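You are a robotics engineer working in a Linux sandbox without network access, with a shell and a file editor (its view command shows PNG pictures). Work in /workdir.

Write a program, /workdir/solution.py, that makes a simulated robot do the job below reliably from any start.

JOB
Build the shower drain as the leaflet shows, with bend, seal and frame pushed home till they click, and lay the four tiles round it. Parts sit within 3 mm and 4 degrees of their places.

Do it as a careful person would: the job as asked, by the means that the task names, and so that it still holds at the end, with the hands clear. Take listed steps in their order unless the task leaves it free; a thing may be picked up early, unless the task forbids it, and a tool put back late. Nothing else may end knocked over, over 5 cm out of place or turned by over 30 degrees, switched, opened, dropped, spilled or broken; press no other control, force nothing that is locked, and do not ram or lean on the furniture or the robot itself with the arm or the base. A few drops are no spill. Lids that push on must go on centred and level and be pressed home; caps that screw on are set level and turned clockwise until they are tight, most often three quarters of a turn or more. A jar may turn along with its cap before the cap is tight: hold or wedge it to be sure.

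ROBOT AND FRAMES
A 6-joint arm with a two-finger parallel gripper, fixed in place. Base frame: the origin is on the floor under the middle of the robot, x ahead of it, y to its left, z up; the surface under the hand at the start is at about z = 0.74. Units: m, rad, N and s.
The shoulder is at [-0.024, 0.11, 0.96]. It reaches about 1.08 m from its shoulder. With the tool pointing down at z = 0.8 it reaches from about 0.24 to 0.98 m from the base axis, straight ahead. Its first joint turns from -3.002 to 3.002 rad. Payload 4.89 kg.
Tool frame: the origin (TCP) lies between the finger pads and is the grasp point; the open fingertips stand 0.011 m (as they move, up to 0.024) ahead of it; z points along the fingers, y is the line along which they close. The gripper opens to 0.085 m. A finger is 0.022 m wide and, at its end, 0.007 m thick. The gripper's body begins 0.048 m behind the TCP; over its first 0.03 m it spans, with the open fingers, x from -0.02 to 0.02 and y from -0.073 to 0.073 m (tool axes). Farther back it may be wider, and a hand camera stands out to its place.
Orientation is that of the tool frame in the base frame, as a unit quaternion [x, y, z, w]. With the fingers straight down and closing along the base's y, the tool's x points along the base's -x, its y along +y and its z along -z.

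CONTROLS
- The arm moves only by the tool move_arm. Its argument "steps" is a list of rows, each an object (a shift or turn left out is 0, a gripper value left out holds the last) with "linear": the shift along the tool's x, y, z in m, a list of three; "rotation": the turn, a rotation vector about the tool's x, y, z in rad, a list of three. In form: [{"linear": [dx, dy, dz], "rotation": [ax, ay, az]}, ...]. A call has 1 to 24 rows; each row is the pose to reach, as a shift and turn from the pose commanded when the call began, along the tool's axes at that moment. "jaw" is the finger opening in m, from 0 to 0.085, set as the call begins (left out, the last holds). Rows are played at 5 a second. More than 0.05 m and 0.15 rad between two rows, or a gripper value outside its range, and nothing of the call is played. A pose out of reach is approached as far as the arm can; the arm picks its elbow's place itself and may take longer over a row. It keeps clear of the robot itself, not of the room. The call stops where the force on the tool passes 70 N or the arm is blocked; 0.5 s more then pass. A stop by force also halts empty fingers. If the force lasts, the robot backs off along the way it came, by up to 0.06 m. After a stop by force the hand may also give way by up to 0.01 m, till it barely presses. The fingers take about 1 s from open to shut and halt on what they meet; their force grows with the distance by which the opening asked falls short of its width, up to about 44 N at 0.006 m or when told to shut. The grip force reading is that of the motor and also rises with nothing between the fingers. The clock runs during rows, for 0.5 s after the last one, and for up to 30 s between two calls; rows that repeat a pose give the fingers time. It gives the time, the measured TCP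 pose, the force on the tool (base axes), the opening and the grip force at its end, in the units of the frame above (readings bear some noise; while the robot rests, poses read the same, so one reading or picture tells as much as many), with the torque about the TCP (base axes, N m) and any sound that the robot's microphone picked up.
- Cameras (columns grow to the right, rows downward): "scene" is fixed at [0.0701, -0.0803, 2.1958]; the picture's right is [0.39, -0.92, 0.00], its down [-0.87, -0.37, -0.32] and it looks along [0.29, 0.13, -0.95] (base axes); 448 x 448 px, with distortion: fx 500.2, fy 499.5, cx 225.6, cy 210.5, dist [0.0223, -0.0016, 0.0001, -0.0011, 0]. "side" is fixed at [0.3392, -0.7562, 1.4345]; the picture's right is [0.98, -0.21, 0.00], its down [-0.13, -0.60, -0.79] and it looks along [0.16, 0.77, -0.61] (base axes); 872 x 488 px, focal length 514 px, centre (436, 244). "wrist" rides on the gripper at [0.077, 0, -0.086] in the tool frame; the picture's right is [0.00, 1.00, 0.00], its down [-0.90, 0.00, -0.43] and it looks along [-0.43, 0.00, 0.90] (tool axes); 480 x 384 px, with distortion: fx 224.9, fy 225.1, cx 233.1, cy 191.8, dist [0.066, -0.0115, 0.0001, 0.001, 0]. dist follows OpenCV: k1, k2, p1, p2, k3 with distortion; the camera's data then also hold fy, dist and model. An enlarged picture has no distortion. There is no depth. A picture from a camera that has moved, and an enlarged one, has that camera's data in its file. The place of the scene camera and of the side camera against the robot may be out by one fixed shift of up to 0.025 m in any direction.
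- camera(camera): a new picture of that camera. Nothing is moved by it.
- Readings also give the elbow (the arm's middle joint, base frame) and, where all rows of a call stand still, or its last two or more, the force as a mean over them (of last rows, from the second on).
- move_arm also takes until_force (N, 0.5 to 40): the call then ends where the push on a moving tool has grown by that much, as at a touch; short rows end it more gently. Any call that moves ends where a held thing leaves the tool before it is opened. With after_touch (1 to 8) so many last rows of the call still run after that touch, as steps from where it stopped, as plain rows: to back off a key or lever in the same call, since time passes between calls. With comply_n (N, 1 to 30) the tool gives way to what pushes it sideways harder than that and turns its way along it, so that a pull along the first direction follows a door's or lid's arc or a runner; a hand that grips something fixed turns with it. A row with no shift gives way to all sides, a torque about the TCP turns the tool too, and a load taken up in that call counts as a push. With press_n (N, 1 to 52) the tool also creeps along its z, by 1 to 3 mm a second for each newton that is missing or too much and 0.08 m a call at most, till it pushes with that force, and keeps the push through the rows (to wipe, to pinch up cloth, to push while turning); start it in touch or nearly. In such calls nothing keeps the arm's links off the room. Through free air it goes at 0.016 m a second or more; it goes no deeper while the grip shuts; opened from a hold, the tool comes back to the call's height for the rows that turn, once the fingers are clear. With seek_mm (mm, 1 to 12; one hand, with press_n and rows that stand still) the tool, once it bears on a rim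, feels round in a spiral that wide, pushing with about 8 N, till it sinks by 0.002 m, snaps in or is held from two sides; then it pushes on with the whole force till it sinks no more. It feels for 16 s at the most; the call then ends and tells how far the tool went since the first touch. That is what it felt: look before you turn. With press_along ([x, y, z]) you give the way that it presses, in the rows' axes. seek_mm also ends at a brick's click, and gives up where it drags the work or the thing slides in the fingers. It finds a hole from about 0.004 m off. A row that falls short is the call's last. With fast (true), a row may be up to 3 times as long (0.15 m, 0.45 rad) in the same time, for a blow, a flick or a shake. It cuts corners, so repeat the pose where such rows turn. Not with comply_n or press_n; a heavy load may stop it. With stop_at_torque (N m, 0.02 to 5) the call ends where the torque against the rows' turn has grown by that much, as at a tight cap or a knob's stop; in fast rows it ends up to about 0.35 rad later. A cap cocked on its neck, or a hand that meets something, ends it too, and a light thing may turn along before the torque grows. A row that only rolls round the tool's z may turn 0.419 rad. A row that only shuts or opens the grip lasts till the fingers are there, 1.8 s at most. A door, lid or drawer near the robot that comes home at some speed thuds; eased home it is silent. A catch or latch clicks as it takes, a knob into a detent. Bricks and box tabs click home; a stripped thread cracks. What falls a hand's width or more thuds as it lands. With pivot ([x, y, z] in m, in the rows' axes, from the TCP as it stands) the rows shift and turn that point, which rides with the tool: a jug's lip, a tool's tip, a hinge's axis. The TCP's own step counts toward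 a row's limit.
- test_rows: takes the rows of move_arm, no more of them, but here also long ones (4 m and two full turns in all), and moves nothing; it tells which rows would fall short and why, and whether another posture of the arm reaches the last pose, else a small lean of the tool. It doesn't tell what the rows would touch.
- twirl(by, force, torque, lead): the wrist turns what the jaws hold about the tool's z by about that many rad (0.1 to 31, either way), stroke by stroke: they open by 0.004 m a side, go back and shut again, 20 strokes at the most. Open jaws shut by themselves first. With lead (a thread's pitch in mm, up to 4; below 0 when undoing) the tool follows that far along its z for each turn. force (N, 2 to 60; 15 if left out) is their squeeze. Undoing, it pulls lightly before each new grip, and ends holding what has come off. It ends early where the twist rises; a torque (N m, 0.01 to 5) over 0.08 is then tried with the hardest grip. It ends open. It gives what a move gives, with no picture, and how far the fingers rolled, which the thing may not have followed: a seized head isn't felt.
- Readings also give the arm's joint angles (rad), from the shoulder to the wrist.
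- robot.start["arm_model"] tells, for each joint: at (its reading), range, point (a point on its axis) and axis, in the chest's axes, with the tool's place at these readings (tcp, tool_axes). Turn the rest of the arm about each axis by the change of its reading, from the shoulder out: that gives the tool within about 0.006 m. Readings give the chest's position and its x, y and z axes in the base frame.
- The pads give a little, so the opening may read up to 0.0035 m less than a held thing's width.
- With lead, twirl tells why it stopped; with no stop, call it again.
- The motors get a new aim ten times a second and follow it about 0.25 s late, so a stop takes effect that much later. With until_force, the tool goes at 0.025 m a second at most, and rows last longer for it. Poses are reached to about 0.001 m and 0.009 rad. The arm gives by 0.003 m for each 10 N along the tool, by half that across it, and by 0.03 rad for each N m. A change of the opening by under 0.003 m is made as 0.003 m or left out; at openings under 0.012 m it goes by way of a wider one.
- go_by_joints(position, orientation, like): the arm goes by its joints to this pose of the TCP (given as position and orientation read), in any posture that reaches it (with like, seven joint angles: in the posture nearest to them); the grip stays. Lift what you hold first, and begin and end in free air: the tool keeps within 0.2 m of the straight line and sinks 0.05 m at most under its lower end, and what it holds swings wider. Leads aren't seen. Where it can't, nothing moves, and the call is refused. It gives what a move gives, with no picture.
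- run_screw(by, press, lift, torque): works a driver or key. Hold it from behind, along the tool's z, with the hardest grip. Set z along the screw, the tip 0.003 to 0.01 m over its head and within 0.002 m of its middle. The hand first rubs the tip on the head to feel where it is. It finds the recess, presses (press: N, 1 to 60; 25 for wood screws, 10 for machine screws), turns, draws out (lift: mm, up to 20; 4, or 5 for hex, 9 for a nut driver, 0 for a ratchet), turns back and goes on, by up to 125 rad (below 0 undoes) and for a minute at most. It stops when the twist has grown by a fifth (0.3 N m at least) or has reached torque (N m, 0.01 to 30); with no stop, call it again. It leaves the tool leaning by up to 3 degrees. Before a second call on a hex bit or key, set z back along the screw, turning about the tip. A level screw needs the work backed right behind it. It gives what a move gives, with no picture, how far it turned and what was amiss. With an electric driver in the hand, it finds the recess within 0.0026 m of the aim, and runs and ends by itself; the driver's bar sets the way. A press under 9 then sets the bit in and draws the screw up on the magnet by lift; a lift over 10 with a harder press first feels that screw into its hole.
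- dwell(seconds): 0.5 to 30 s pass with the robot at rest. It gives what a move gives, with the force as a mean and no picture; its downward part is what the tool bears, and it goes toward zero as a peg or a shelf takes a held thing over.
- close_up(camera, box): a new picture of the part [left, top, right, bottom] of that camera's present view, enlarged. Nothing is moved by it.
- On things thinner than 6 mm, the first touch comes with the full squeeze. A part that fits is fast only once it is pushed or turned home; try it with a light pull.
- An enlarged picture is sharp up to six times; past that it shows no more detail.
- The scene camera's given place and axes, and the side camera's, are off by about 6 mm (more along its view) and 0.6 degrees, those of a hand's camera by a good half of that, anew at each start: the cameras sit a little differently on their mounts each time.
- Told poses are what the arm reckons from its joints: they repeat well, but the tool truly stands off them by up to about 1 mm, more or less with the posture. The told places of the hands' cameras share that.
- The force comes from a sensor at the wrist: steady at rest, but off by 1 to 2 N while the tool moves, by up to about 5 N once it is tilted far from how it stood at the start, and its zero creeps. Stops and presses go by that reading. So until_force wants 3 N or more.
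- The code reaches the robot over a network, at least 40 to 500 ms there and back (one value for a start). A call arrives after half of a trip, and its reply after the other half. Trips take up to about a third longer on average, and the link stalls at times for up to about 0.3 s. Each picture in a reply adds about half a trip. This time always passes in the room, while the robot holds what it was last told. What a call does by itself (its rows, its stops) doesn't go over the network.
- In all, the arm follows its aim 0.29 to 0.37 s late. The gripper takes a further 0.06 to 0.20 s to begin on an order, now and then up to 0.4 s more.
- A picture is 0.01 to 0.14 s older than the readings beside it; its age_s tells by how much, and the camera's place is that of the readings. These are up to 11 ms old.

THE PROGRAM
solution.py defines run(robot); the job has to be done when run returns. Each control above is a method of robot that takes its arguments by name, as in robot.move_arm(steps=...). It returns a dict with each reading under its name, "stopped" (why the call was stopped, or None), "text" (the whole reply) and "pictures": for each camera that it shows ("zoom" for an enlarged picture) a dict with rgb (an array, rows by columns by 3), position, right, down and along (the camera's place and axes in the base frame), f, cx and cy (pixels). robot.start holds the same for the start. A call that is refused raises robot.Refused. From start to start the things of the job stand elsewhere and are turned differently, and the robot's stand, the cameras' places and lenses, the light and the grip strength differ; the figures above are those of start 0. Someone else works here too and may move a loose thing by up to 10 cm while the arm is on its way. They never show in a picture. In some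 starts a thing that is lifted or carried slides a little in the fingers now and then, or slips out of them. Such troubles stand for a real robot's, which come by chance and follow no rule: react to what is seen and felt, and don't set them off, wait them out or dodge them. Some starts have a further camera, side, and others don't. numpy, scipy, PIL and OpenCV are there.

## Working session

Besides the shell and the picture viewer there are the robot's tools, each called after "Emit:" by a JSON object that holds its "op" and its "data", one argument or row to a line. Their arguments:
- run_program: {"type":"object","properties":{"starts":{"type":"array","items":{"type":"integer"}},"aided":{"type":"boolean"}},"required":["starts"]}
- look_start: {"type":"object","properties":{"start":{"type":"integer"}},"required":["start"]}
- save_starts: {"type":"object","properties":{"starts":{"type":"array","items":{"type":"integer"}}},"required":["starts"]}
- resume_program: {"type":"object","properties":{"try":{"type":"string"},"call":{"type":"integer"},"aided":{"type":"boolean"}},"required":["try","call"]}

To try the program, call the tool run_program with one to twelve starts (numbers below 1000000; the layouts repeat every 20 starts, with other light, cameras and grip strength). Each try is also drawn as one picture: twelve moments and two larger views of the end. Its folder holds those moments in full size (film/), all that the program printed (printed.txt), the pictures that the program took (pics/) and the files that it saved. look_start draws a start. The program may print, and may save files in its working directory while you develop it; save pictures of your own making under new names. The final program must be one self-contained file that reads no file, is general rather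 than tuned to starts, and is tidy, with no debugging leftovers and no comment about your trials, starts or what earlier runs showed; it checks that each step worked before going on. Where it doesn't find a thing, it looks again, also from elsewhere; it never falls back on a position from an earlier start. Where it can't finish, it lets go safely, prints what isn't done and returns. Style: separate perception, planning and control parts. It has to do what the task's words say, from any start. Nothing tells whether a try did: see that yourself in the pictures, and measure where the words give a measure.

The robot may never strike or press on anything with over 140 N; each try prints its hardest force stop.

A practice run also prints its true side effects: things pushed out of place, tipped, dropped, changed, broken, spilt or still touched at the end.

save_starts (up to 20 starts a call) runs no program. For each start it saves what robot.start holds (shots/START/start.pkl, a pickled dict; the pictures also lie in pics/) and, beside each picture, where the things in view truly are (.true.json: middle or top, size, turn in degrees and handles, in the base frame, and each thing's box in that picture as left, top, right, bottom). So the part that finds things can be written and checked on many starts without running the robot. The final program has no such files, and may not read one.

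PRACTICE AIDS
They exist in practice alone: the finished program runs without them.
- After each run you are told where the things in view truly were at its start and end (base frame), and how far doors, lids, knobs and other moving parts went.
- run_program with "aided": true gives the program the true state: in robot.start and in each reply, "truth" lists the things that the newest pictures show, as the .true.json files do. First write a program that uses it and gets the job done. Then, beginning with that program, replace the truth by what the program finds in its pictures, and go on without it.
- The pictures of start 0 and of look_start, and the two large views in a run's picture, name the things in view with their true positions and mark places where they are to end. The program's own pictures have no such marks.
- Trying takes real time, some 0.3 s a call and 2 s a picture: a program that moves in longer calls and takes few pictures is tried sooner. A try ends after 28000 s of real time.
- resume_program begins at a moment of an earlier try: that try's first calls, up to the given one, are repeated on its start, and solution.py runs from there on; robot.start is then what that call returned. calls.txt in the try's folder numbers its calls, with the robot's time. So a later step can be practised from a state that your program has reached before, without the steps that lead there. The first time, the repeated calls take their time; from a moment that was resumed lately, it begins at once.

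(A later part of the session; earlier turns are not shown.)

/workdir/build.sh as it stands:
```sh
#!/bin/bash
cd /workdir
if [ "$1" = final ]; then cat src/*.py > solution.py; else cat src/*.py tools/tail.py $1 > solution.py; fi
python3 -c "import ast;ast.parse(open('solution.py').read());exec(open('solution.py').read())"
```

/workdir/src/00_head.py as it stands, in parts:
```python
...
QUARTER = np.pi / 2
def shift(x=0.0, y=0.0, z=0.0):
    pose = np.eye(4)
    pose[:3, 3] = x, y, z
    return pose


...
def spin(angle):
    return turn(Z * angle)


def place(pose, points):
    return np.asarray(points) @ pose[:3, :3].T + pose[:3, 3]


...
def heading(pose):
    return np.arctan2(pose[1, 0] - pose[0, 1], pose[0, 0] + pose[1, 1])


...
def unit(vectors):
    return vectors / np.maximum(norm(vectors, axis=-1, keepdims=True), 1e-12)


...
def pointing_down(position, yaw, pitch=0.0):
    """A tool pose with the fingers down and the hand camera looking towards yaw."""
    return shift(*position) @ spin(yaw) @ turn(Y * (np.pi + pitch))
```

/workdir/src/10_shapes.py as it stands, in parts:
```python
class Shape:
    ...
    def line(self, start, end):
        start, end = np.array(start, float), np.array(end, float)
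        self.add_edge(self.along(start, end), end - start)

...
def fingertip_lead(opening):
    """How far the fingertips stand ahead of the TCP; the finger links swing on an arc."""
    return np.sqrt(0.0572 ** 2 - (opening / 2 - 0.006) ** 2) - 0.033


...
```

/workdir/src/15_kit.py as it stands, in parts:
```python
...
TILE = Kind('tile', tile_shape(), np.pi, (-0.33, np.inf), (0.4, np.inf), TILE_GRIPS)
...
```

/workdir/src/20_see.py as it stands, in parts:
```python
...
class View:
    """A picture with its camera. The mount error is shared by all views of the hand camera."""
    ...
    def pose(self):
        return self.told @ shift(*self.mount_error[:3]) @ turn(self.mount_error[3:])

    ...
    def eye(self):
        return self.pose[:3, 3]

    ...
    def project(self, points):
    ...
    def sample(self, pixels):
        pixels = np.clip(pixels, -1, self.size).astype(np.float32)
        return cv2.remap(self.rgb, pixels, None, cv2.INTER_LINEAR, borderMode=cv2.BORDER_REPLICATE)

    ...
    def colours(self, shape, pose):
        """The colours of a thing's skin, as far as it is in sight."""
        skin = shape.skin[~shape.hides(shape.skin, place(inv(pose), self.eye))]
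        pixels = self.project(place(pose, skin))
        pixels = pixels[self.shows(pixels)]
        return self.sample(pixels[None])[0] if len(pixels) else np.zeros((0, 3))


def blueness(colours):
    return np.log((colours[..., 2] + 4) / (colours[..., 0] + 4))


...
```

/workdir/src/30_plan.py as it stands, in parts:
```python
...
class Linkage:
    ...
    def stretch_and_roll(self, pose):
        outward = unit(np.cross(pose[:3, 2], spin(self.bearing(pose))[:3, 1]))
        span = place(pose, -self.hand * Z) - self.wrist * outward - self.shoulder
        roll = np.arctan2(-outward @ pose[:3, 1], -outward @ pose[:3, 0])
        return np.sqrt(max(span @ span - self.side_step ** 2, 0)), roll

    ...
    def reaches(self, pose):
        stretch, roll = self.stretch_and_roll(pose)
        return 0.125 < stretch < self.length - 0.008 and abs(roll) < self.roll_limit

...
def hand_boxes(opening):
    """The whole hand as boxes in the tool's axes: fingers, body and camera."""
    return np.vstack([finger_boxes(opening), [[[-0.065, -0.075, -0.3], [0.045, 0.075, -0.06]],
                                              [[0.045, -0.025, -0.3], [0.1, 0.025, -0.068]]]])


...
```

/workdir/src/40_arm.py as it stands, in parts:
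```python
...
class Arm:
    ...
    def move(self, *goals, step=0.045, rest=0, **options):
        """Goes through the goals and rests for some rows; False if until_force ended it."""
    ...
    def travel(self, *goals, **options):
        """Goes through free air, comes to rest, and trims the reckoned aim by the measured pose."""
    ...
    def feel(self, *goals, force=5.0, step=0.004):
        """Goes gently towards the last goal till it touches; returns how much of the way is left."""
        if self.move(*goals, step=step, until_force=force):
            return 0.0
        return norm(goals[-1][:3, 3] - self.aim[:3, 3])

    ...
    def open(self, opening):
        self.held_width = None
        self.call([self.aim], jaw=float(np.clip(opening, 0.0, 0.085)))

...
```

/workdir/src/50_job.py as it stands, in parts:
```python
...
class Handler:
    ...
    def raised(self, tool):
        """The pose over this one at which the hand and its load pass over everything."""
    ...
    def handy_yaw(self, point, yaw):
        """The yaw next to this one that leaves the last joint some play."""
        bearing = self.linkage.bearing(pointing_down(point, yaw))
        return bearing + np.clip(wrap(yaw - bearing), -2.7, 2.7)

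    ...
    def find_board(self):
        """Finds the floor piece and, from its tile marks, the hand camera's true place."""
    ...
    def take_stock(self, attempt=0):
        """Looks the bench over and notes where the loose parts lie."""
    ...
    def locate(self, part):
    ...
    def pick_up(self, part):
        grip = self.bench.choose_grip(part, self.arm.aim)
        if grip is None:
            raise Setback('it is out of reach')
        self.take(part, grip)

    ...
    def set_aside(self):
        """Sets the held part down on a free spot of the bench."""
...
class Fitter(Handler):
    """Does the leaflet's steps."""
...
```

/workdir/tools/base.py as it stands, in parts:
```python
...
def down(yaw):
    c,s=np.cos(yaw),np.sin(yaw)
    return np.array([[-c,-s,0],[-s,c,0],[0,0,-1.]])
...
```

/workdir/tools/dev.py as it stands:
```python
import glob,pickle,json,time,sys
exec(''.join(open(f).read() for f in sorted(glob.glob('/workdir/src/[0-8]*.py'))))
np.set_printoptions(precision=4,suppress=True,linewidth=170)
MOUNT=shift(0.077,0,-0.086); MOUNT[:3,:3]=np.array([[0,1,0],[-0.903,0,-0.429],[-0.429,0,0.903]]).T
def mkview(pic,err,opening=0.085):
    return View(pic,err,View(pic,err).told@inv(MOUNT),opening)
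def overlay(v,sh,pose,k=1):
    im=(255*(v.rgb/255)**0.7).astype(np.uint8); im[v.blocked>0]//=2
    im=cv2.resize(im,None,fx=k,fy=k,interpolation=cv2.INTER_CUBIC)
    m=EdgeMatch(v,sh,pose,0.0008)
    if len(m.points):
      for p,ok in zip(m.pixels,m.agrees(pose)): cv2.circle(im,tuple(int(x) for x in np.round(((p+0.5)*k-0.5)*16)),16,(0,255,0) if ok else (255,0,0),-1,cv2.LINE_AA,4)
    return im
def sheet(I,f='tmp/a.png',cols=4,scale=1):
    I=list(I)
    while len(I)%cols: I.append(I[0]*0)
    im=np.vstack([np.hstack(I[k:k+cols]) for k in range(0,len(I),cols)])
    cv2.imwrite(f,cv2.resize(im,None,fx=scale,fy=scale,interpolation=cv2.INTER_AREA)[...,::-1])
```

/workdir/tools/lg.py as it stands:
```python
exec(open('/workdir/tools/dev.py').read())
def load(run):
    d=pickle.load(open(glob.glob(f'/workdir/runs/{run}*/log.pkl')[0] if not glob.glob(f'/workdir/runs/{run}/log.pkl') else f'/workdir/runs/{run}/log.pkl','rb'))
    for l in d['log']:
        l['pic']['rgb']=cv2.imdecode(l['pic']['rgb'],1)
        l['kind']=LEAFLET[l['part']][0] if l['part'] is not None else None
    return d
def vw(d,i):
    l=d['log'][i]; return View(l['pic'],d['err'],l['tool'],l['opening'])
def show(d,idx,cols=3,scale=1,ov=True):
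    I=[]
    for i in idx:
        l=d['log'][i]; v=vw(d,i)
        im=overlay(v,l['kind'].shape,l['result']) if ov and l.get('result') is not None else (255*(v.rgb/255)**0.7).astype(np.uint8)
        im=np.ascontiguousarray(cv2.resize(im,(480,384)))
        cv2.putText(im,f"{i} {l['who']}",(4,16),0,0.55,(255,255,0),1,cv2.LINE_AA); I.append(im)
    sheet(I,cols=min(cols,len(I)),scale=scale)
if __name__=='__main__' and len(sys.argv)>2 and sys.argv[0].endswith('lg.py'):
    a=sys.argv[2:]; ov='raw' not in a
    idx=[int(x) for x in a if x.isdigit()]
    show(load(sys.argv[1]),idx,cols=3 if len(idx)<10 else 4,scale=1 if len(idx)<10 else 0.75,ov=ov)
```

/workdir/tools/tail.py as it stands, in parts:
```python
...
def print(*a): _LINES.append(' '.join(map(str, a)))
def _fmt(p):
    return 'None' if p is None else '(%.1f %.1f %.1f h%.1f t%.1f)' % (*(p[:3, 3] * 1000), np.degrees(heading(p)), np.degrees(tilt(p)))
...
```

```bash
cd /workdir
tail -12 runs/011_start5/log.txt | cut -c1-250; echo; tail -8 runs/011_start7/log.txt | cut -c1-250; grep take_stock runs/011_start5/log.txt
```

```text
 353.1 #198 p50 check_hold blue tile moved [ 0.8 -0.4  2.1] [ 0.   0.3 -0.1] [0.88] w49.9 [0.5368 0.1049 0.8656] [([0.538, 0.103, 0.867], -90.0, 0), ([0.708, 0.051, 0.827], -90.0, 0)]
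 370.6 #208 p51 inspect blue tile None (2.3 -1.0 -0.2 h-0.1 t0.0) [0.97, 0.14] [([0.551, 0.101, 0.827], -90.0, 0), ([0.708, 0.051, 0.827], -90.0, 0)]
 373.5 #210 p52 look_closely white tile True (637.3 366.2 740.6 h35.6 t0.0) [0.92] [([0.574, 0.249, 0.745], -2.0, 0), ([0.638, 0.366, 0.745], 36.0, 0)]
 385.4 #216 p53 check_hold white tile moved [0.5 0.  0.4] [ 0.  -0.2 -0.1] [0.96] w49.9 [ 0.6031 -0.0149  0.8675] [([0.574, 0.249, 0.745], -2.0, 0), ([0.604, -0.015, 0.867], 0.0, 0)]
 402.0 #226 p54 inspect white tile None (1.1 0.1 -0.2 h0.2 t0.0) [0.94, 0.41] [([0.574, 0.249, 0.745], -2.0, 0), ([0.604, -0.001, 0.827], 0.0, 0)]
 405.9 #228 p55 look_closely white tile True (572.6 249.3 740.6 h177.8 t0.0) [0.93, 0.47] [([0.574, 0.249, 0.745], -2.0, 0), ([0.604, -0.001, 0.827], 0.0, 0)]
 411.0   #231 feel [0.5731, 0.25, 0.7972] F[0.4, 0.0, -0.2] w62.0/0  row 2: touch
white tile: the fingers met something on their way down
 414.0 #234 p56 look_closely white tile True (572.7 249.0 740.5 h177.7 t0.0) [0.97, 0.53] [([0.574, 0.249, 0.745], -2.0, 0), ([0.604, -0.001, 0.827], 0.0, 0)]
 416.4   #235 travel [0.5731, 0.2492, 0.799] F[-0.1, -0.2, -0.7] w62.0/0  row 6: the force on the tool passed its limit at 70 N (the readings are from after the stop)
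white tile: the arm stopped in row 6: the force on the tool passed its limit at 70 N (the readings are from after the stop); the commanded pose is now the measured one
real 388 s cpu 40 s

 647.3 #316 p97 look_closely white tile False (752.8 169.5 741.4 h0.0 t0.0) [0.52, 0.33] [([0.725, 0.168, 0.831], -39.0, 9), ([0.754, -0.002, 0.827], 0.0, 0)]
 649.9 #318 p98 look_around white tile False (752.8 169.5 741.4 h0.0 t0.0) [0.55, 0.52, 0.52, 0.47] [([0.725, 0.168, 0.831], -39.0, 9), ([0.754, -0.002, 0.827], 0.0, 0)]
 675.5 #335 p106 take_stock  seal(737.2 281.7 741.4 h-0.0 t0.0) blue tile(855.5 495.6 741.4 h2.9 t0.0) white tileNone
 699.2 #349 p113 take_stock  seal(738.0 282.6 741.4 h-0.0 t0.0) blue tileNone white tile(765.9 208.8 741.4 h144.5 t0.0)
 709.0 #351 p114 look_closely white tile True (711.1 151.4 741.4 h139.9 t0.0) [0.7] [([0.725, 0.168, 0.831], -39.0, 9), ([0.754, -0.002, 0.827], 0.0, 0)]
 711.5   #352 travel [0.7106, 0.1511, 0.8549] F[1.2, -0.2, 0.8] w62.4/0  row 5: the force on the tool passed its limit at 70 N (the readings are from after the stop)
white tile: the arm stopped in row 5: the force on the tool passed its limit at 70 N (the readings are from after the stop); the commanded pose is now the measured one
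real 656 s cpu 132 s
  50.5 #34 p16 take_stock  bend(495.1 626.5 765.7 h-95.8 t0.0) seal(393.2 2.1 740.7 h-0.0 t0.0) frame(511.5 -211.4 740.8 h71.6 t0.0) trap cup(268.2 -205.9 740.7 h5.2 t0.0) dip tube(526.1 -362.7 740.7 h0.0 t0.0) sieve(742.8 -180.9 740.7 h0.0 t0.0) grate(400.0 -382.8 758.7 h85.4 t0.0) blue tile(397.9 236.9 740.7 h80.1 t0.0) blue tile(502.0 499.6 740.7 h173.6 t0.0) white tile(638.1 367.1 740.7 h35.6 t0.0) white tile(572.9 249.5 740.7 h177.7 t0.0)
```

```bash
cd /workdir; cat > tmp/t3.py <<'EOF'
exec(open('tools/lg.py').read())
I=[]
for run,idx in (('011_start7',[23,24]),('011_start6',[23,36,37]),('011_start1',[22])):
    d=load(run)
    for i in idx:
        v=vw(d,i); im=np.ascontiguousarray((255*np.clip(v.rgb/170,0,1)**0.55).astype(np.uint8))
        cv2.putText(im,f"{run[4:]} {i} {d['log'][i]['who']}",(4,16),0,0.55,(255,0,0),1,cv2.LINE_AA); I.append(im)
sheet(I,cols=3)
EOF
python3 tmp/t3.py; grep -A14 'check_hold frame' runs/011_start4/log.txt | cut -c1-120
```

```text
 205.4 #99 p27 check_hold frame moved [ 0.2 -0.3 -0. ] [0.3 0.2 0.2] [0.85] w23.4 [0.6306 0.0276 0.8662] [([0.631, 0.027
 208.6   #101 feel [0.6308, 0.0657, 0.865] F[-0.4, 0.5, -1.4] w23.4/43  row 4: touch
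 210.2   #102 feel [0.6312, 0.0653, 0.8653] F[0.1, 0.2, -1.5] w23.4/43  row 5: touch
 211.8   #103 feel [0.6303, 0.0648, 0.8652] F[0.0, 0.8, -1.6] w23.4/43  row 5: touch
 214.1   #104 feel [0.6304, 0.066, 0.8567] F[-0.1, 0.2, -2.4] w23.4/43  row 8: touch
 215.8   #105 feel [0.6307, 0.065, 0.8572] F[-1.6, 1.9, -2.8] w23.4/43  row 5: touch
 217.8   #106 feel [0.6298, 0.0655, 0.8563] F[-0.6, 0.4, -2.0] w23.4/42  row 7: touch
 219.5   #107 feel [0.6307, 0.0655, 0.8564] F[-1.4, -0.2, -1.9] w23.4/43  row 5: touch
 221.1   #108 feel [0.6303, 0.0648, 0.8577] F[-1.0, 4.6, -1.6] w23.4/43  row 5: touch
 227.7 #113 p28 inspect frame None (0.2 -0.3 1.5 h178.9 t0.1) [0.89, 0.89] [([0.63, 0.027, 0.813], 89.0, 0)]
 232.7   #116 feel [0.6307, 0.0275, 0.8438] F[0.0, 0.9, 2.1] w64.0/0  row 5: touch
 236.3   #117 press_home [0.6305, 0.0277, 0.8409] F[-12.1, 2.3, 49.6] w67.5/22 snap 
 239.5   #119 press_home [0.6306, 0.027, 0.8517] F[-0.4, 0.1, -0.6] w61.9/0  row 1: the held thing left the tool
 242.1 #122 p29 inspect frame None (-0.1 -0.3 0.3 h178.9 t0.0) [0.89, 0.89] [([0.63, 0.027, 0.812], 89.0, 0)]
 245.6 #124 p30 look_closely trap cup True (751.4 -354.4 740.1 h-0.6 t0.0) [0.85] [([0.751, -0.355, 0.772], 162.0, 0)]
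```

View /workdir/tmp/a.png

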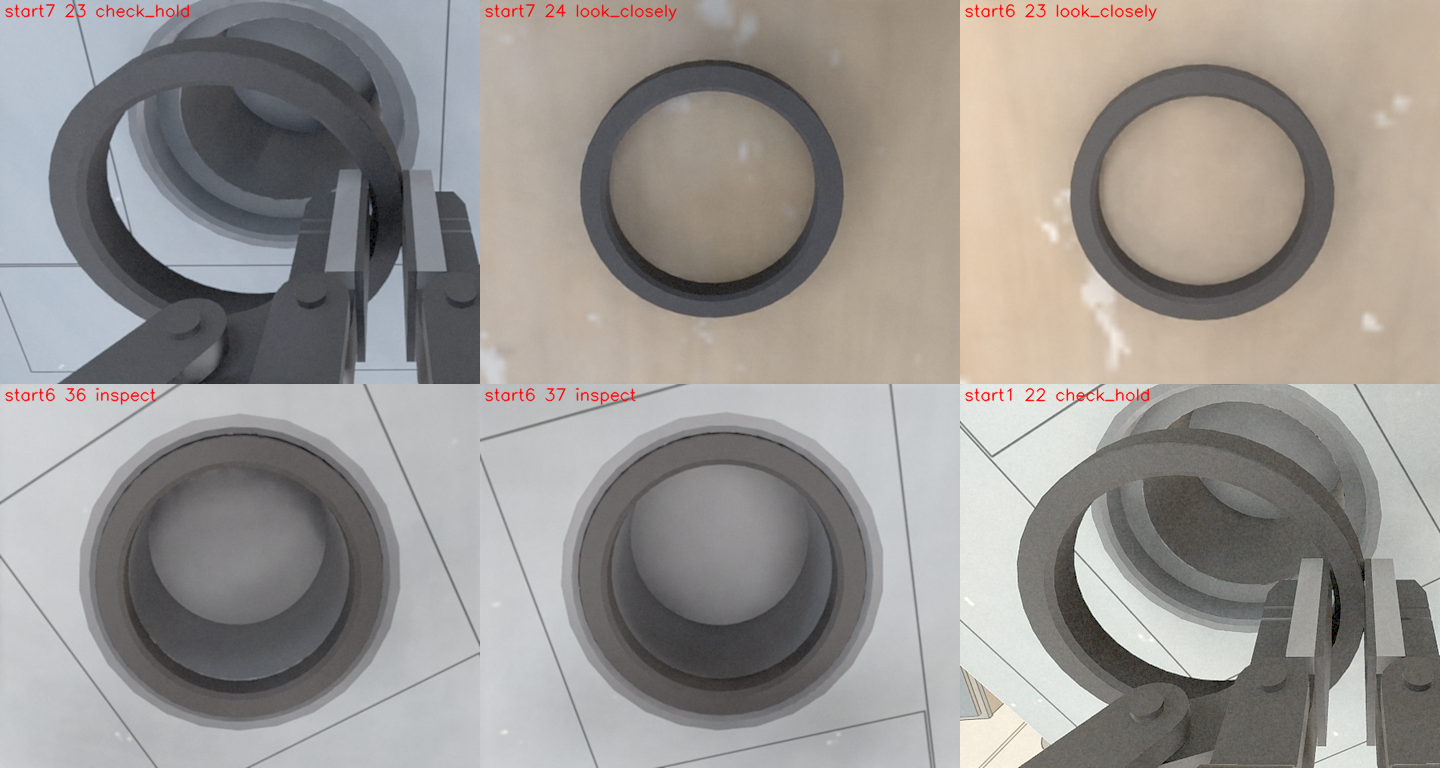

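```bash
cd /workdir
cat > tmp/e1.py <<'EOF'

def _build(self):
    arm = self.arm; shots = []
    self.find_board(); self.take_stock()
    cam = self.eye.robot.start['pictures']['side']
    C = View(cam, np.zeros(6))
    down, along, right = (np.array(cam[k]) for k in ('down', 'along', 'right'))
    # drag tests
    part = self.bench.parts[9]
    for opening, force, way in ((0.0, 6, Y), (0.085, 6, -Y), (0.085, 12, X), (0.06, 4, -X)):
        self.locate(part); before = part.pose
        tool = pointing_down(place(part.pose, (0, 0, 0.01 + fingertip_lead(opening))), self.handy_yaw(part.middle, heading(part.pose) + QUARTER))
        arm.travel(shift(z=0.012) @ tool, jaw=opening)
        arm.feel(shift(z=-0.003) @ tool, force=4)
        low = shift(z=-force * 0.0003) @ arm.aim
        arm.move(low, rest=2); print('pressed', arm.force, arm.pose[:3, 3], tool[2, 3])
        d = part.pose[:3, :3] @ way * 0.02
        arm.move(shift(*d) @ low, step=0.003); print('dragged', arm.force, arm.opening)
        arm.move(shift(z=0.02) @ arm.aim)
        self.locate(part); print('DRAG', opening, force, way, _fmt(inv(before) @ part.pose))
    for k in (5, 1, 2, 3, 4, 6, 7, 9, 0):
        part = self.bench.parts[k]
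        try:
            self.locate(part); self.pick_up(part)
            home = self.raised(arm.aim); arm.move(home, shift(z=0.15) @ home)
            for a in (0, 0.9):
                z = down * np.cos(a) - along * np.sin(a)
                T = np.eye(4); T[:3, 2] = z; T[:3, 1] = right; T[:3, 0] = np.cross(right, z)
                T[:3, :3] = Rotation.from_matrix(T[:3, :3]).as_matrix()
                T[:3, 3] = C.eye + 0.35 * along - place(T @ inv(self.hold), part.kind.middle)
                print('reach', self.linkage.reaches(T), self.linkage.stretch_and_roll(T))
                arm.travel(T)
                w = 145 if part.kind.radius < 0.035 else 220 if part.kind.radius < 0.06 else 300
                box = [436 - w // 2, 244 - int(w * 0.28), 436 + w // 2, 244 + int(w * 0.28)]
                pic = self.eye.robot.close_up(camera='side', box=box)['pictures']['zoom']
                shots.append(dict(pic=dict(pic), k=k, pose=arm.pose @ inv(self.hold), tool=arm.pose, opening=arm.opening))
                if k == 5:
                    shots.append(dict(pic=dict(self.eye.robot.camera(camera='side')['pictures']['side']), k=-1, tool=arm.pose, opening=arm.opening))
            if k == 5:
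                T = shift(*C.eye + 0.5 * along + 0.1 * down); T[:3, :3] = Rotation.from_matrix(np.column_stack([right, np.cross(down, right), down])).as_matrix()
                if not self.linkage.reaches(T): T = T @ spin(np.pi)
                arm.travel(T)
                shots.append(dict(pic=dict(self.eye.robot.camera(camera='side')['pictures']['side']), k=-1, tool=arm.pose, opening=arm.opening))
            arm.move(shift(z=0.15) @ home)
            self.set_aside()
        except Setback as e:
            print('setback', e); self.held = None; arm.open(0.085)
        pickle.dump(shots, open('shots.pkl', 'wb'))
Fitter.build = _build
EOF
bash build.sh tmp/e1.py
```

```text
(no output)
```

Emit:
{"op": "run_program", "data": {
  "starts": [0]
}}

```text
start 0: the program ran to its end; ended at 414 s after 209 calls; force stops 0; side effects: fd tile3 broken; picture: runs/012_start0/film.png
truly, at the start (base frame, m): trap cup middle [0.65, -0.293, 0.772], turned 42.0 degrees; dip tube middle [0.636, -0.391, 0.761], turned 81.0 degrees; hair sieve middle [0.568, -0.15, 0.746], turned -88.0 degrees; drain grate middle [0.418, -0.327, 0.76], turned -82.0 degrees; blue floor tile middle [0.321, 0.36, 0.745], turned -32.0 degrees; white floor tile middle [0.57, 0.236, 0.745], turned 25.0 degrees; blue floor tile middle [0.412, 0.056, 0.745], turned 104.0 degrees; white floor tile middle [0.637, 0.339, 0.745], turned 3.0 degrees; waste bend middle [0.536, 0.534, 0.765], turned 48.0 degrees; lip seal middle [0.659, -0.164, 0.746], turned -95.0 degrees; drain frame middle [0.363, -0.164, 0.76], turned -58.0 degrees
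truly, at the end (base frame, m): trap cup middle [0.497, -0.453, 0.772], turned 39.0 degrees; dip tube middle [0.401, -0.485, 0.761], turned 81.0 degrees; hair sieve middle [0.496, -0.165, 0.746], turned -90.0 degrees; drain grate middle [0.304, -0.579, 0.742], turned -83.0 degrees; blue floor tile middle [0.321, 0.36, 0.745], turned -32.0 degrees; white floor tile middle [0.57, 0.236, 0.745], turned 25.0 degrees; blue floor tile middle [0.42, 0.106, 0.745], turned 104.0 degrees; white floor tile middle [-5.652, 3.604, -59.998], turned -101.0 degrees; waste bend middle [0.45, 0.477, 0.765], turned 47.0 degrees; lip seal middle [0.544, -0.308, 0.746], turned -97.0 degrees; drain frame middle [0.271, -0.42, 0.76], turned -57.0 degrees
truly, parts that move: panel lift winch crank turns from 0 (shut) to 4320 (open) degrees: -0 at the start, -0 to -0 on the way, -0 at the end
```

```bash
cd /workdir; grep -v 'take_stock\|look_closely.*True\|^reach True' runs/012_start0/log.txt | cut -c1-170; cat > tmp/t4.py <<'EOF'
exec(open('tools/lg.py').read())
S=pickle.load(open('runs/012_start0/shots.pkl','rb'))
print([(s['k'],s['pic']['rgb'].shape) for s in S])
I=[cv2.resize((255*(s['pic']['rgb']/255)**0.7).astype(np.uint8),(523,293),interpolation=cv2.INTER_AREA) for s in S if s['k']>=0]
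sheet(I,cols=4,scale=0.9)
EOF
python3 tmp/t4.py
```

```text
  31.5 #20 p9 measure_board  True (629.3 28.2 822.3 h-90.0 t0.0) [ 0.2  0.4  4.2  6.8  7.9 -2.3]
  85.1   #38 feel [0.6359, 0.34, 0.7738] F[-0.3, -0.6, 0.3] w0.0/36  row 4: touch
pressed [-1.  -0.8  4.3] [0.636  0.34   0.7737] 0.7740587290729396
dragged [-0.1 -3.1  3.9] 0.0
DRAG 0.0 6 [0. 1. 0.] (0.7 19.1 -0.2 h-1.7 t0.0)
 101.3   #47 feel [0.6363, 0.3589, 0.7608] F[-0.1, -0.1, 0.5] w85.2/0  row 4: touch
pressed [0.7 0.6 4. ] [0.636  0.3588 0.7607] 0.7609072133242963
dragged [-0.5  2.6  4.4] 0.0852
DRAG 0.085 6 [-0. -1. -0.] (0.1 -18.7 -0.1 h-0.1 t0.0)
 117.4   #56 feel [0.6366, 0.3411, 0.7606] F[-0.2, -0.2, 0.7] w85.2/0  row 4: touch
pressed [-1.9 -0.6  7.1] [0.6368 0.3411 0.7606] 0.760696390026314
dragged [-4.2  0.6  7.2] 0.086
DRAG 0.085 12 [1. 0. 0.] (17.5 0.4 -0.1 h0.0 t0.0)
 133.6   #65 feel [0.6543, 0.3417, 0.7687] F[-0.3, 0.2, 0.5] w60.4/0  row 4: touch
pressed [0.8 0.9 2.4] [0.6537 0.3415 0.7686] 0.7683680300133393
dragged [1.2 0.8 2.9] 0.0604
DRAG 0.06 4 [-1. -0. -0.] (-0.3 0.2 -0.0 h-0.0 t0.0)
 176.2   #89 feel [0.4962, -0.1644, 0.767] F[-0.4, 0.0, 0.0] w18.4/43  row 15: touch
 177.5 #90 p25 set_aside sieve None (496.0 -164.0 740.3 h-0.1 t0.0) [] 
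 207.9   #106 feel [0.5792, -0.3067, 0.7691] F[-0.1, -0.1, 0.4] w8.8/43  row 15: touch
 209.0 #107 p26 set_aside seal None (544.0 -308.0 740.3 h1.6 t0.0) [] 
 238.4   #123 feel [0.2394, -0.4396, 0.7889] F[0.1, 0.1, -1.3] w23.6/44  row 15: touch
 239.6 #124 p27 set_aside frame None (272.0 -420.0 740.3 h32.4 t0.0) [] 
 269.9   #139 feel [0.4964, -0.4527, 0.813] F[0.0, -0.3, 1.0] w10.0/43  row 15: touch
 271.0 #140 p28 set_aside trap cup None (496.0 -452.0 740.3 h-4.4 t0.0) [] 
 300.5   #155 feel [0.4003, -0.4842, 0.7944] F[-0.4, 0.0, 0.6] w54.4/42  row 15: touch
 301.6 #156 p29 set_aside dip tube None (400.0 -484.0 740.3 h-0.7 t0.0) [] 
 327.0   #169 travel [0.3035, -0.5804, 0.8856] F[-0.2, -0.1, -0.2] w0.0/35 thud row 10: the held thing left the tool
 327.0 #169 p30 set_aside grate raised (417.1 -326.0 1011.9 h97.6 t0.3) [] 
setback it slipped out of the fingers
 337.8   #174 feel [0.4118, 0.0567, 0.7683] F[-0.1, -0.2, -0.1] w62.0/0  row 7: touch
setback the fingers met something on their way down
 366.0   #188 travel [0.1431, -0.2539, 1.1843] F[-0.8, 4.8, 1.5] w0.0/2 crash row 8: the held thing left the tool
 366.0 #188 p32 set_aside white tile raised (460.4 -284.4 1163.6 h-75.7 t66.8) [] 
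setback it slipped out of the fingers
 412.9   #208 feel [0.4305, 0.5023, 0.7758] F[-0.4, -0.2, 0.1] w49.6/43  row 15: touch
 414.0 #209 p33 set_aside bend None (431.5 457.6 765.3 h-86.9 t0.0) [] 
real 338 s cpu 35 s
[(5, (488, 872, 3)), (-1, (488, 872, 3)), (5, (488, 872, 3)), (-1, (488, 872, 3)), (-1, (488, 872, 3)), (1, (488, 872, 3)), (1, (488, 872, 3)), (2, (488, 872, 3)), (2, (488, 872, 3)), (3, (488, 872, 3)), (3, (488, 872, 3)), (4, (488, 872, 3)), (4, (488, 872, 3)), (6, (488, 872, 3)), (6, (488, 872, 3)), (9, (488, 872, 3)), (9, (488, 872, 3)), (0, (488, 872, 3)), (0, (488, 872, 3))]
```

View /workdir/tmp/a.png

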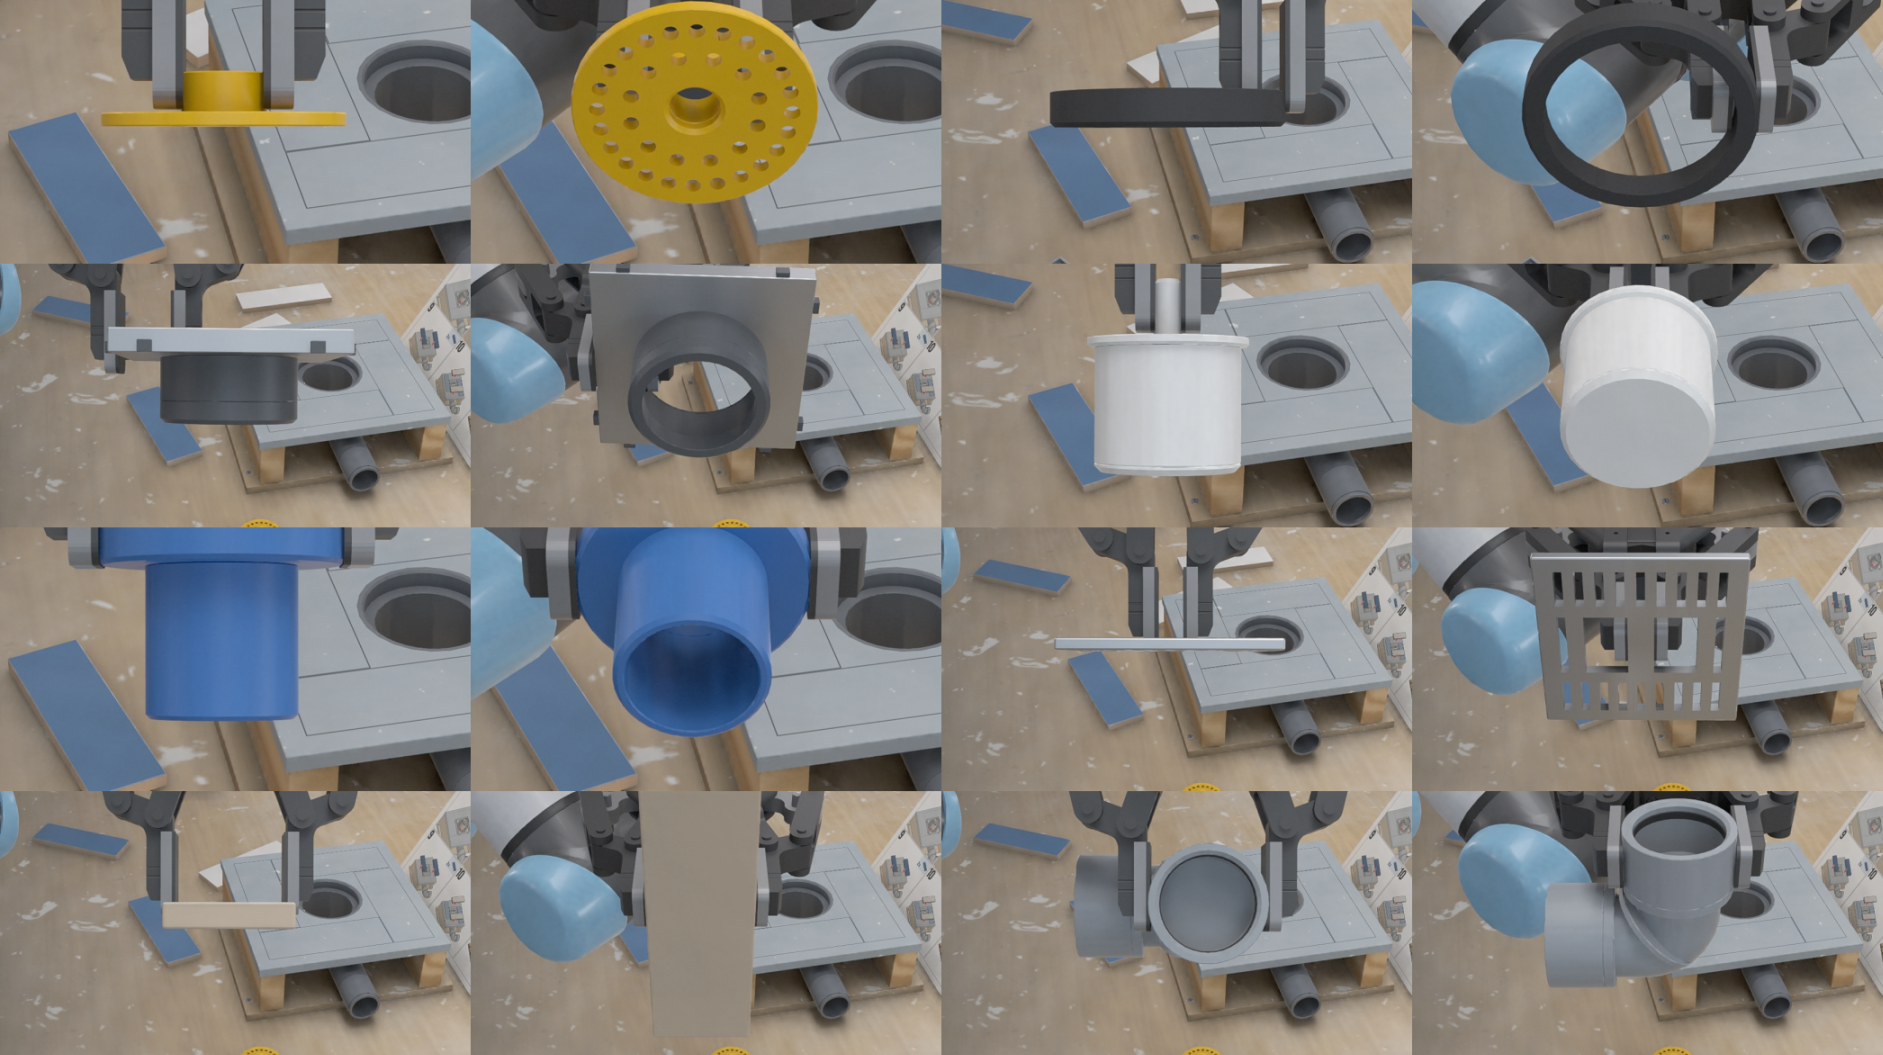

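```bash
cd /workdir
cat > tmp/t5.py <<'EOF'
exec(open('tools/lg.py').read())
S=pickle.load(open('runs/012_start0/shots.pkl','rb'))
# orthographic-ish resample in the plane through the part axis, with mm grid
def plane(s,W,z0,z1,k):
    v=View(s['pic'],np.zeros(6)); P=s['pose']; up=P[:3,2]; r=unit(np.cross(v.pose[:3,2],up))
    xs=np.arange(-W,W,1/k); zs=np.arange(z1,z0,-1/k)
    pts=P[:3,3]+(xs[None,:,None]*r+zs[:,None,None]*up)/1000
    im=(255*(v.sample(v.project(pts))/255)**0.6).astype(np.uint8).copy()
    for x in range(-W//5*5,W,5): cv2.line(im,(int((x+W)*k),0),(int((x+W)*k),8 if x%10 else 16),(255,0,0))
    for z in range(z0//5*5,z1,5): cv2.line(im,(0,int((z1-z)*k)),(8 if z%10 else 16,int((z1-z)*k)),(255,0,0))
    return im
A=plane(S[5],60,-10,20,10); B=plane(S[7],60,-10,48,10)
C=np.hstack([plane(S[9],36,-10,70,10)[:,:600],plane(S[11],36,-10,70,10)[:,:600]])
cv2.imwrite('tmp/a.png',np.vstack([A,B,C])[...,::-1])
I=[]
for i in (1,4):
    s=S[i]; v=View(s['pic'],np.zeros(6)); im=(255*(v.rgb/255)**0.6).astype(np.uint8).copy()
    for b in hand_boxes(s['opening']):
        c=np.stack(np.meshgrid(*b.T),-1).reshape(-1,3); p=v.project(place(s['tool'],c))
        cv2.polylines(im,[cv2.convexHull(p.round().astype(np.int32))],True,(255,0,0))
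    I.append(im)
sheet(I,'tmp/b.png',cols=2)
EOF
python3 tmp/t5.py
```

```text
(no output)
```

View /workdir/tmp/a.png

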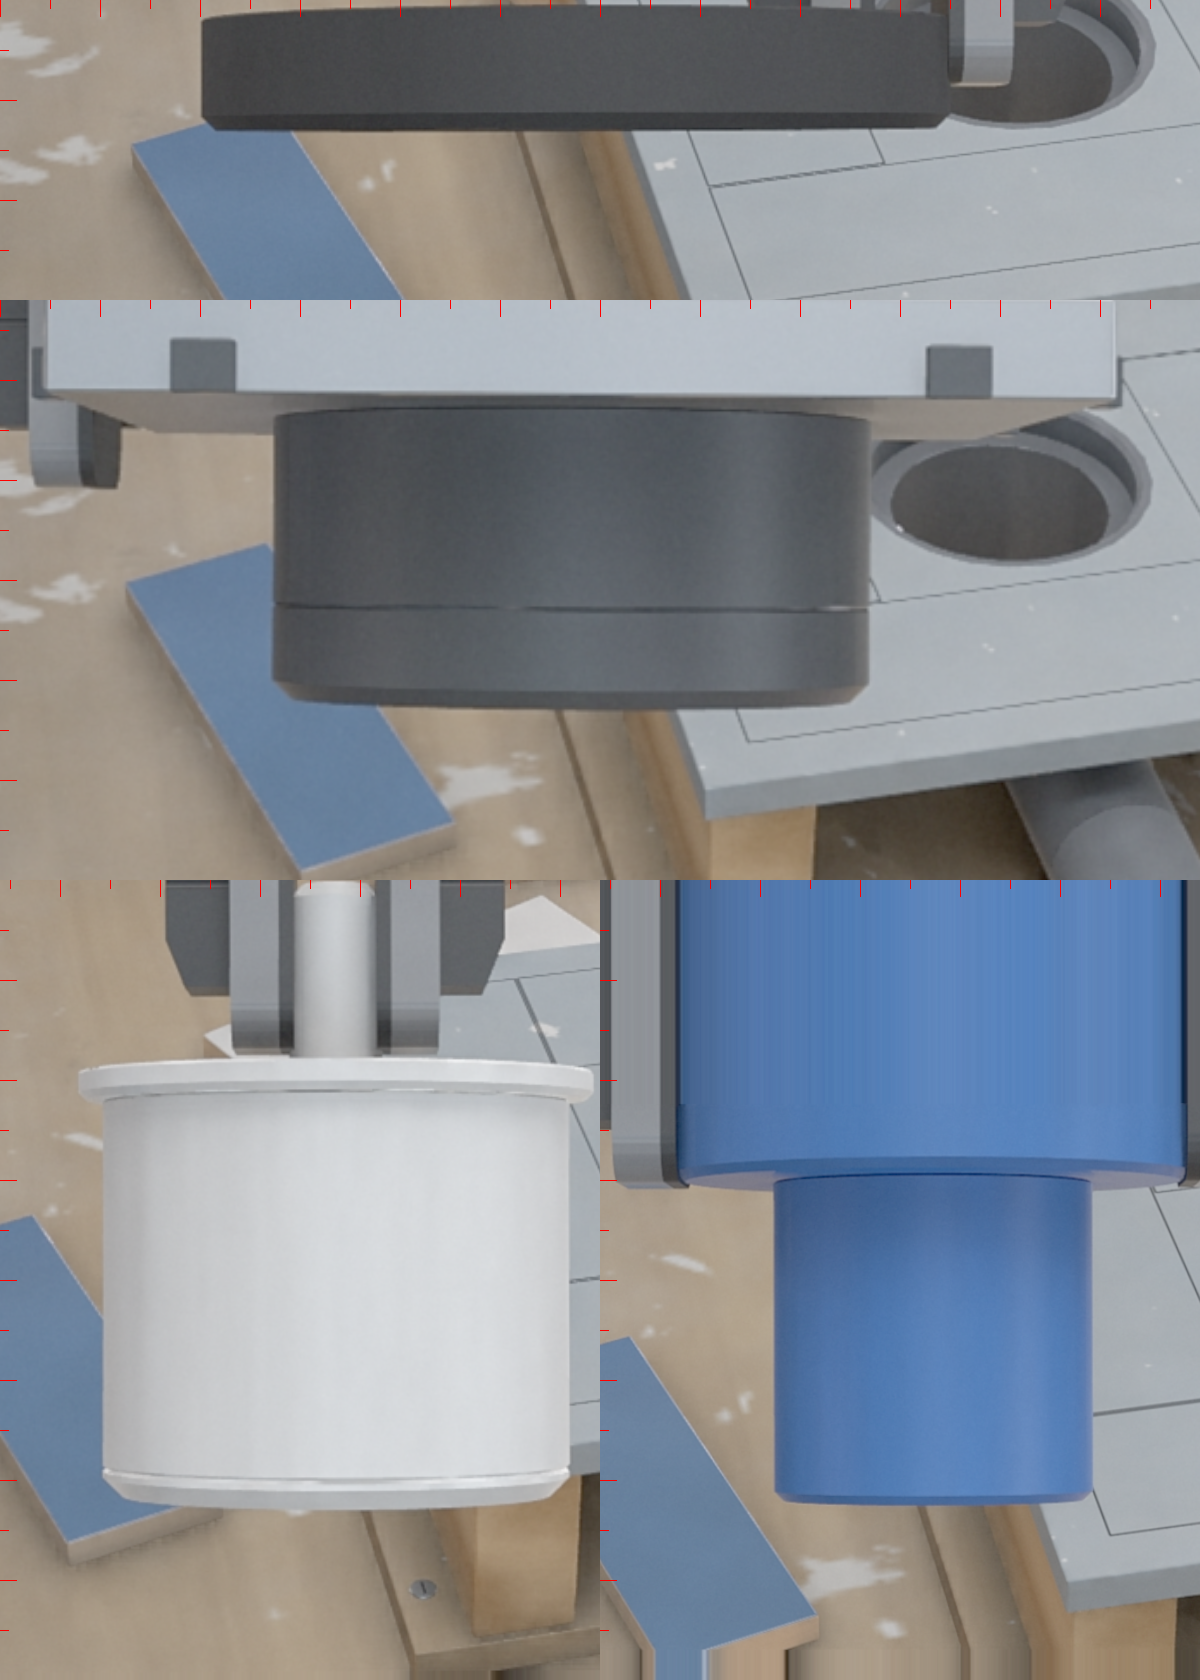

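View /workdir/tmp/b.png

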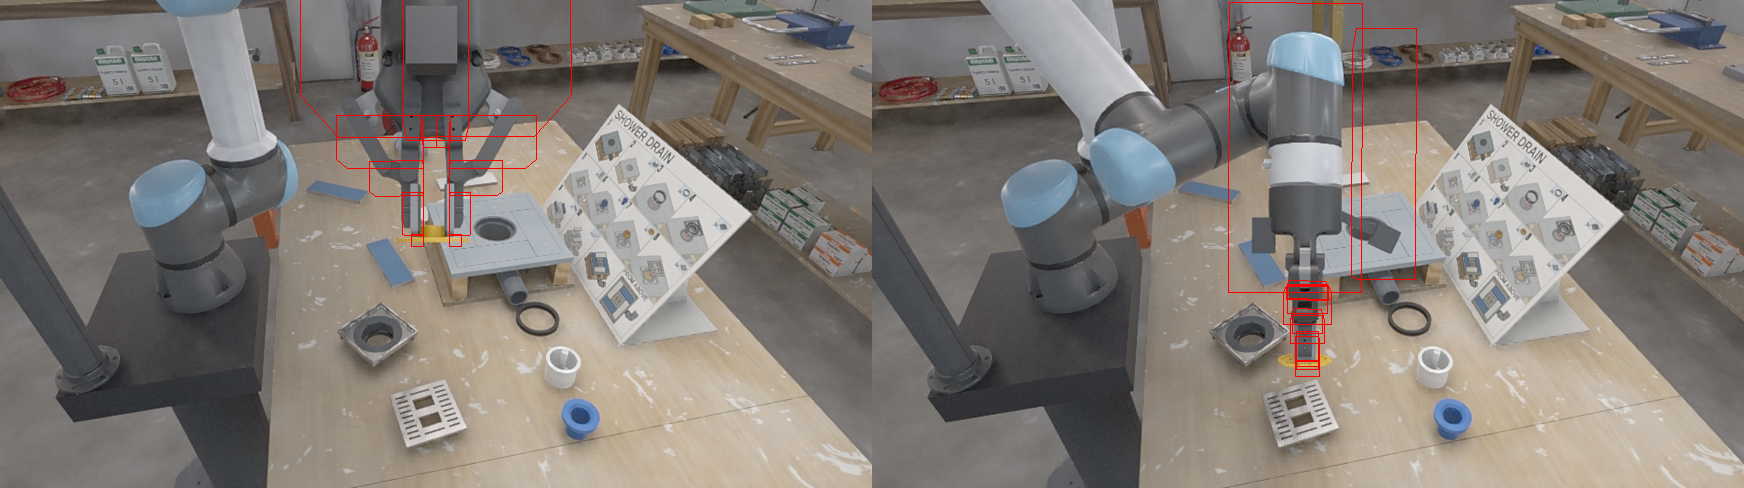

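```bash
cd /workdir
cat > tmp/t6.py <<'EOF'
exec(open('tools/lg.py').read())
I=[]
for s in range(20):
    st=pickle.load(open(f'shots/{s}/start.pkl','rb'))
    L=None
    for f in glob.glob(f'shots/{s}/pics/*.true.json'):
        T=json.load(open(f)); T=T if isinstance(T,list) else T.get('things',T)
        for t in T:
            if 'leaflet' in t['name']: L=t
    print(s,list(st['pictures']),L and (L['centre'],L['yaw'],L.get('size')))
for s in range(1,9):
    d=load(f'011_start{s}'); o={}
    for i,l in enumerate(d['log']):
        if l.get('result') is not None and 'tile' in l['kind'].name:
            v=vw(d,i); c=v.colours(TILE.shape,l['result'])
            o.setdefault(l['kind'].name[0]+l['who'][0],[]).append('%.2f'%(np.percentile(blueness(c),85)-d['tint']))
    print(s,'tint %.2f'%d['tint'],' | '.join(k+' '+' '.join(v) for k,v in o.items()))
EOF
python3 tmp/t6.py
```

```text
0 ['scene', 'wrist', 'side'] None
1 ['scene', 'wrist', 'side'] ([0.888, -0.019, 0.873], -91.0, [0.42, 0.193, 0.265])
2 ['scene', 'wrist', 'side'] None
3 ['scene', 'wrist', 'side'] None
4 ['scene', 'wrist', 'side'] None
5 ['scene', 'wrist', 'side'] ([0.885, 0.105, 0.873], -92.0, [0.42, 0.193, 0.265])
6 ['scene', 'wrist', 'side'] None
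7 ['scene', 'wrist', 'side'] None
8 ['scene', 'wrist', 'side'] ([0.961, 0.133, 0.873], -91.0, [0.42, 0.193, 0.265])
9 ['scene', 'wrist', 'side'] None
10 ['scene', 'wrist', 'side'] ([0.888, -0.027, 0.873], -90.0, [0.42, 0.193, 0.265])
11 ['scene', 'wrist', 'side'] None
12 ['scene', 'wrist', 'side'] None
13 ['scene', 'wrist', 'side'] None
14 ['scene', 'wrist', 'side'] None
15 ['scene', 'wrist', 'side'] None
16 ['scene', 'wrist', 'side'] None
17 ['scene', 'wrist', 'side'] None
18 ['scene', 'wrist', 'side'] None
19 ['scene', 'wrist', 'side'] None
1 tint -0.01 bl 0.63 0.62 | bc 0.65 0.65 | bi 0.51 0.61 | wl -0.12 -0.10 | wc -0.10 | wi -0.11
2 tint -0.14 bl 0.62 0.63 0.61 | bc 0.66 0.65 | bi 0.52 0.58 | wl -0.11 -0.11 | wc -0.11 -0.11 | wi -0.10 -0.11
3 tint 0.08 bl 0.64 0.64 | bc 0.65 0.67 | bi 0.56 0.53 | wl -0.13 -0.13 | wc -0.11 -0.11 | wi -0.11 -0.12
4 tint 0.02 
5 tint -0.05 bl 0.63 0.62 0.62 | bc 0.64 0.63 | bi 0.53 0.57 | wl -0.12 -0.12 -0.12 | wc -0.10 | wi -0.10
6 tint 0.03 bl 0.64 0.65 | bc 0.65 0.64 | bi 0.52 0.59 | wl -0.14 -0.12 | wc -0.11 -0.12 | wi -0.12 -0.12
7 tint 0.20 bl 0.54 0.47 0.48 | bc 0.66 | bi 0.54 | wl -0.14 -0.14 -0.14 | wc -0.13 | wi -0.14
8 tint 0.15 bl 0.62 0.63 | bc 0.63 0.65 | bi 0.51 0.63 | wl -0.13 -0.13 | wc -0.11 -0.12 | wi -0.13 -0.13
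```

```bash
cd /workdir; cat > tmp/t7.py <<'EOF'
exec(open('tools/lg.py').read())
sift=cv2.SIFT_create(); k=3
def get(s):
    im=pickle.load(open(f'shots/{s}/start.pkl','rb'))['pictures']['side']['rgb']; return cv2.resize(np.asarray(im),None,fx=k,fy=k,interpolation=cv2.INTER_CUBIC)
q=np.float32([[618,104],[750,214],[616,342],[545,212]])*k
W,H=420,297
H0=cv2.getPerspectiveTransform(q,np.float32([[0,0],[W,0],[W,H],[0,H]]))
im0=get(0); m=np.zeros(im0.shape[:2],np.uint8); cv2.fillConvexPoly(m,q.astype(np.int32),255)
k0,d0=sift.detectAndCompute(im0,m); I=[]
for s in range(20):
    im=get(s); k1,d1=sift.detectAndCompute(im,None)
    M=[a for a,b in cv2.BFMatcher().knnMatch(d0,d1,2) if a.distance<0.85*b.distance]
    Hh,inl=cv2.findHomography(np.float32([k1[a.trainIdx].pt for a in M]),np.float32([k0[a.queryIdx].pt for a in M]),cv2.RANSAC,4)
    w=cv2.warpPerspective(im,H0@Hh,(W,H))[150:].copy(); cv2.putText(w,str(s),(2,14),0,0.5,(255,0,0),1); I.append(w)
sheet(I,cols=4)
EOF
python3 tmp/t7.py
```

```text
(no output)
```

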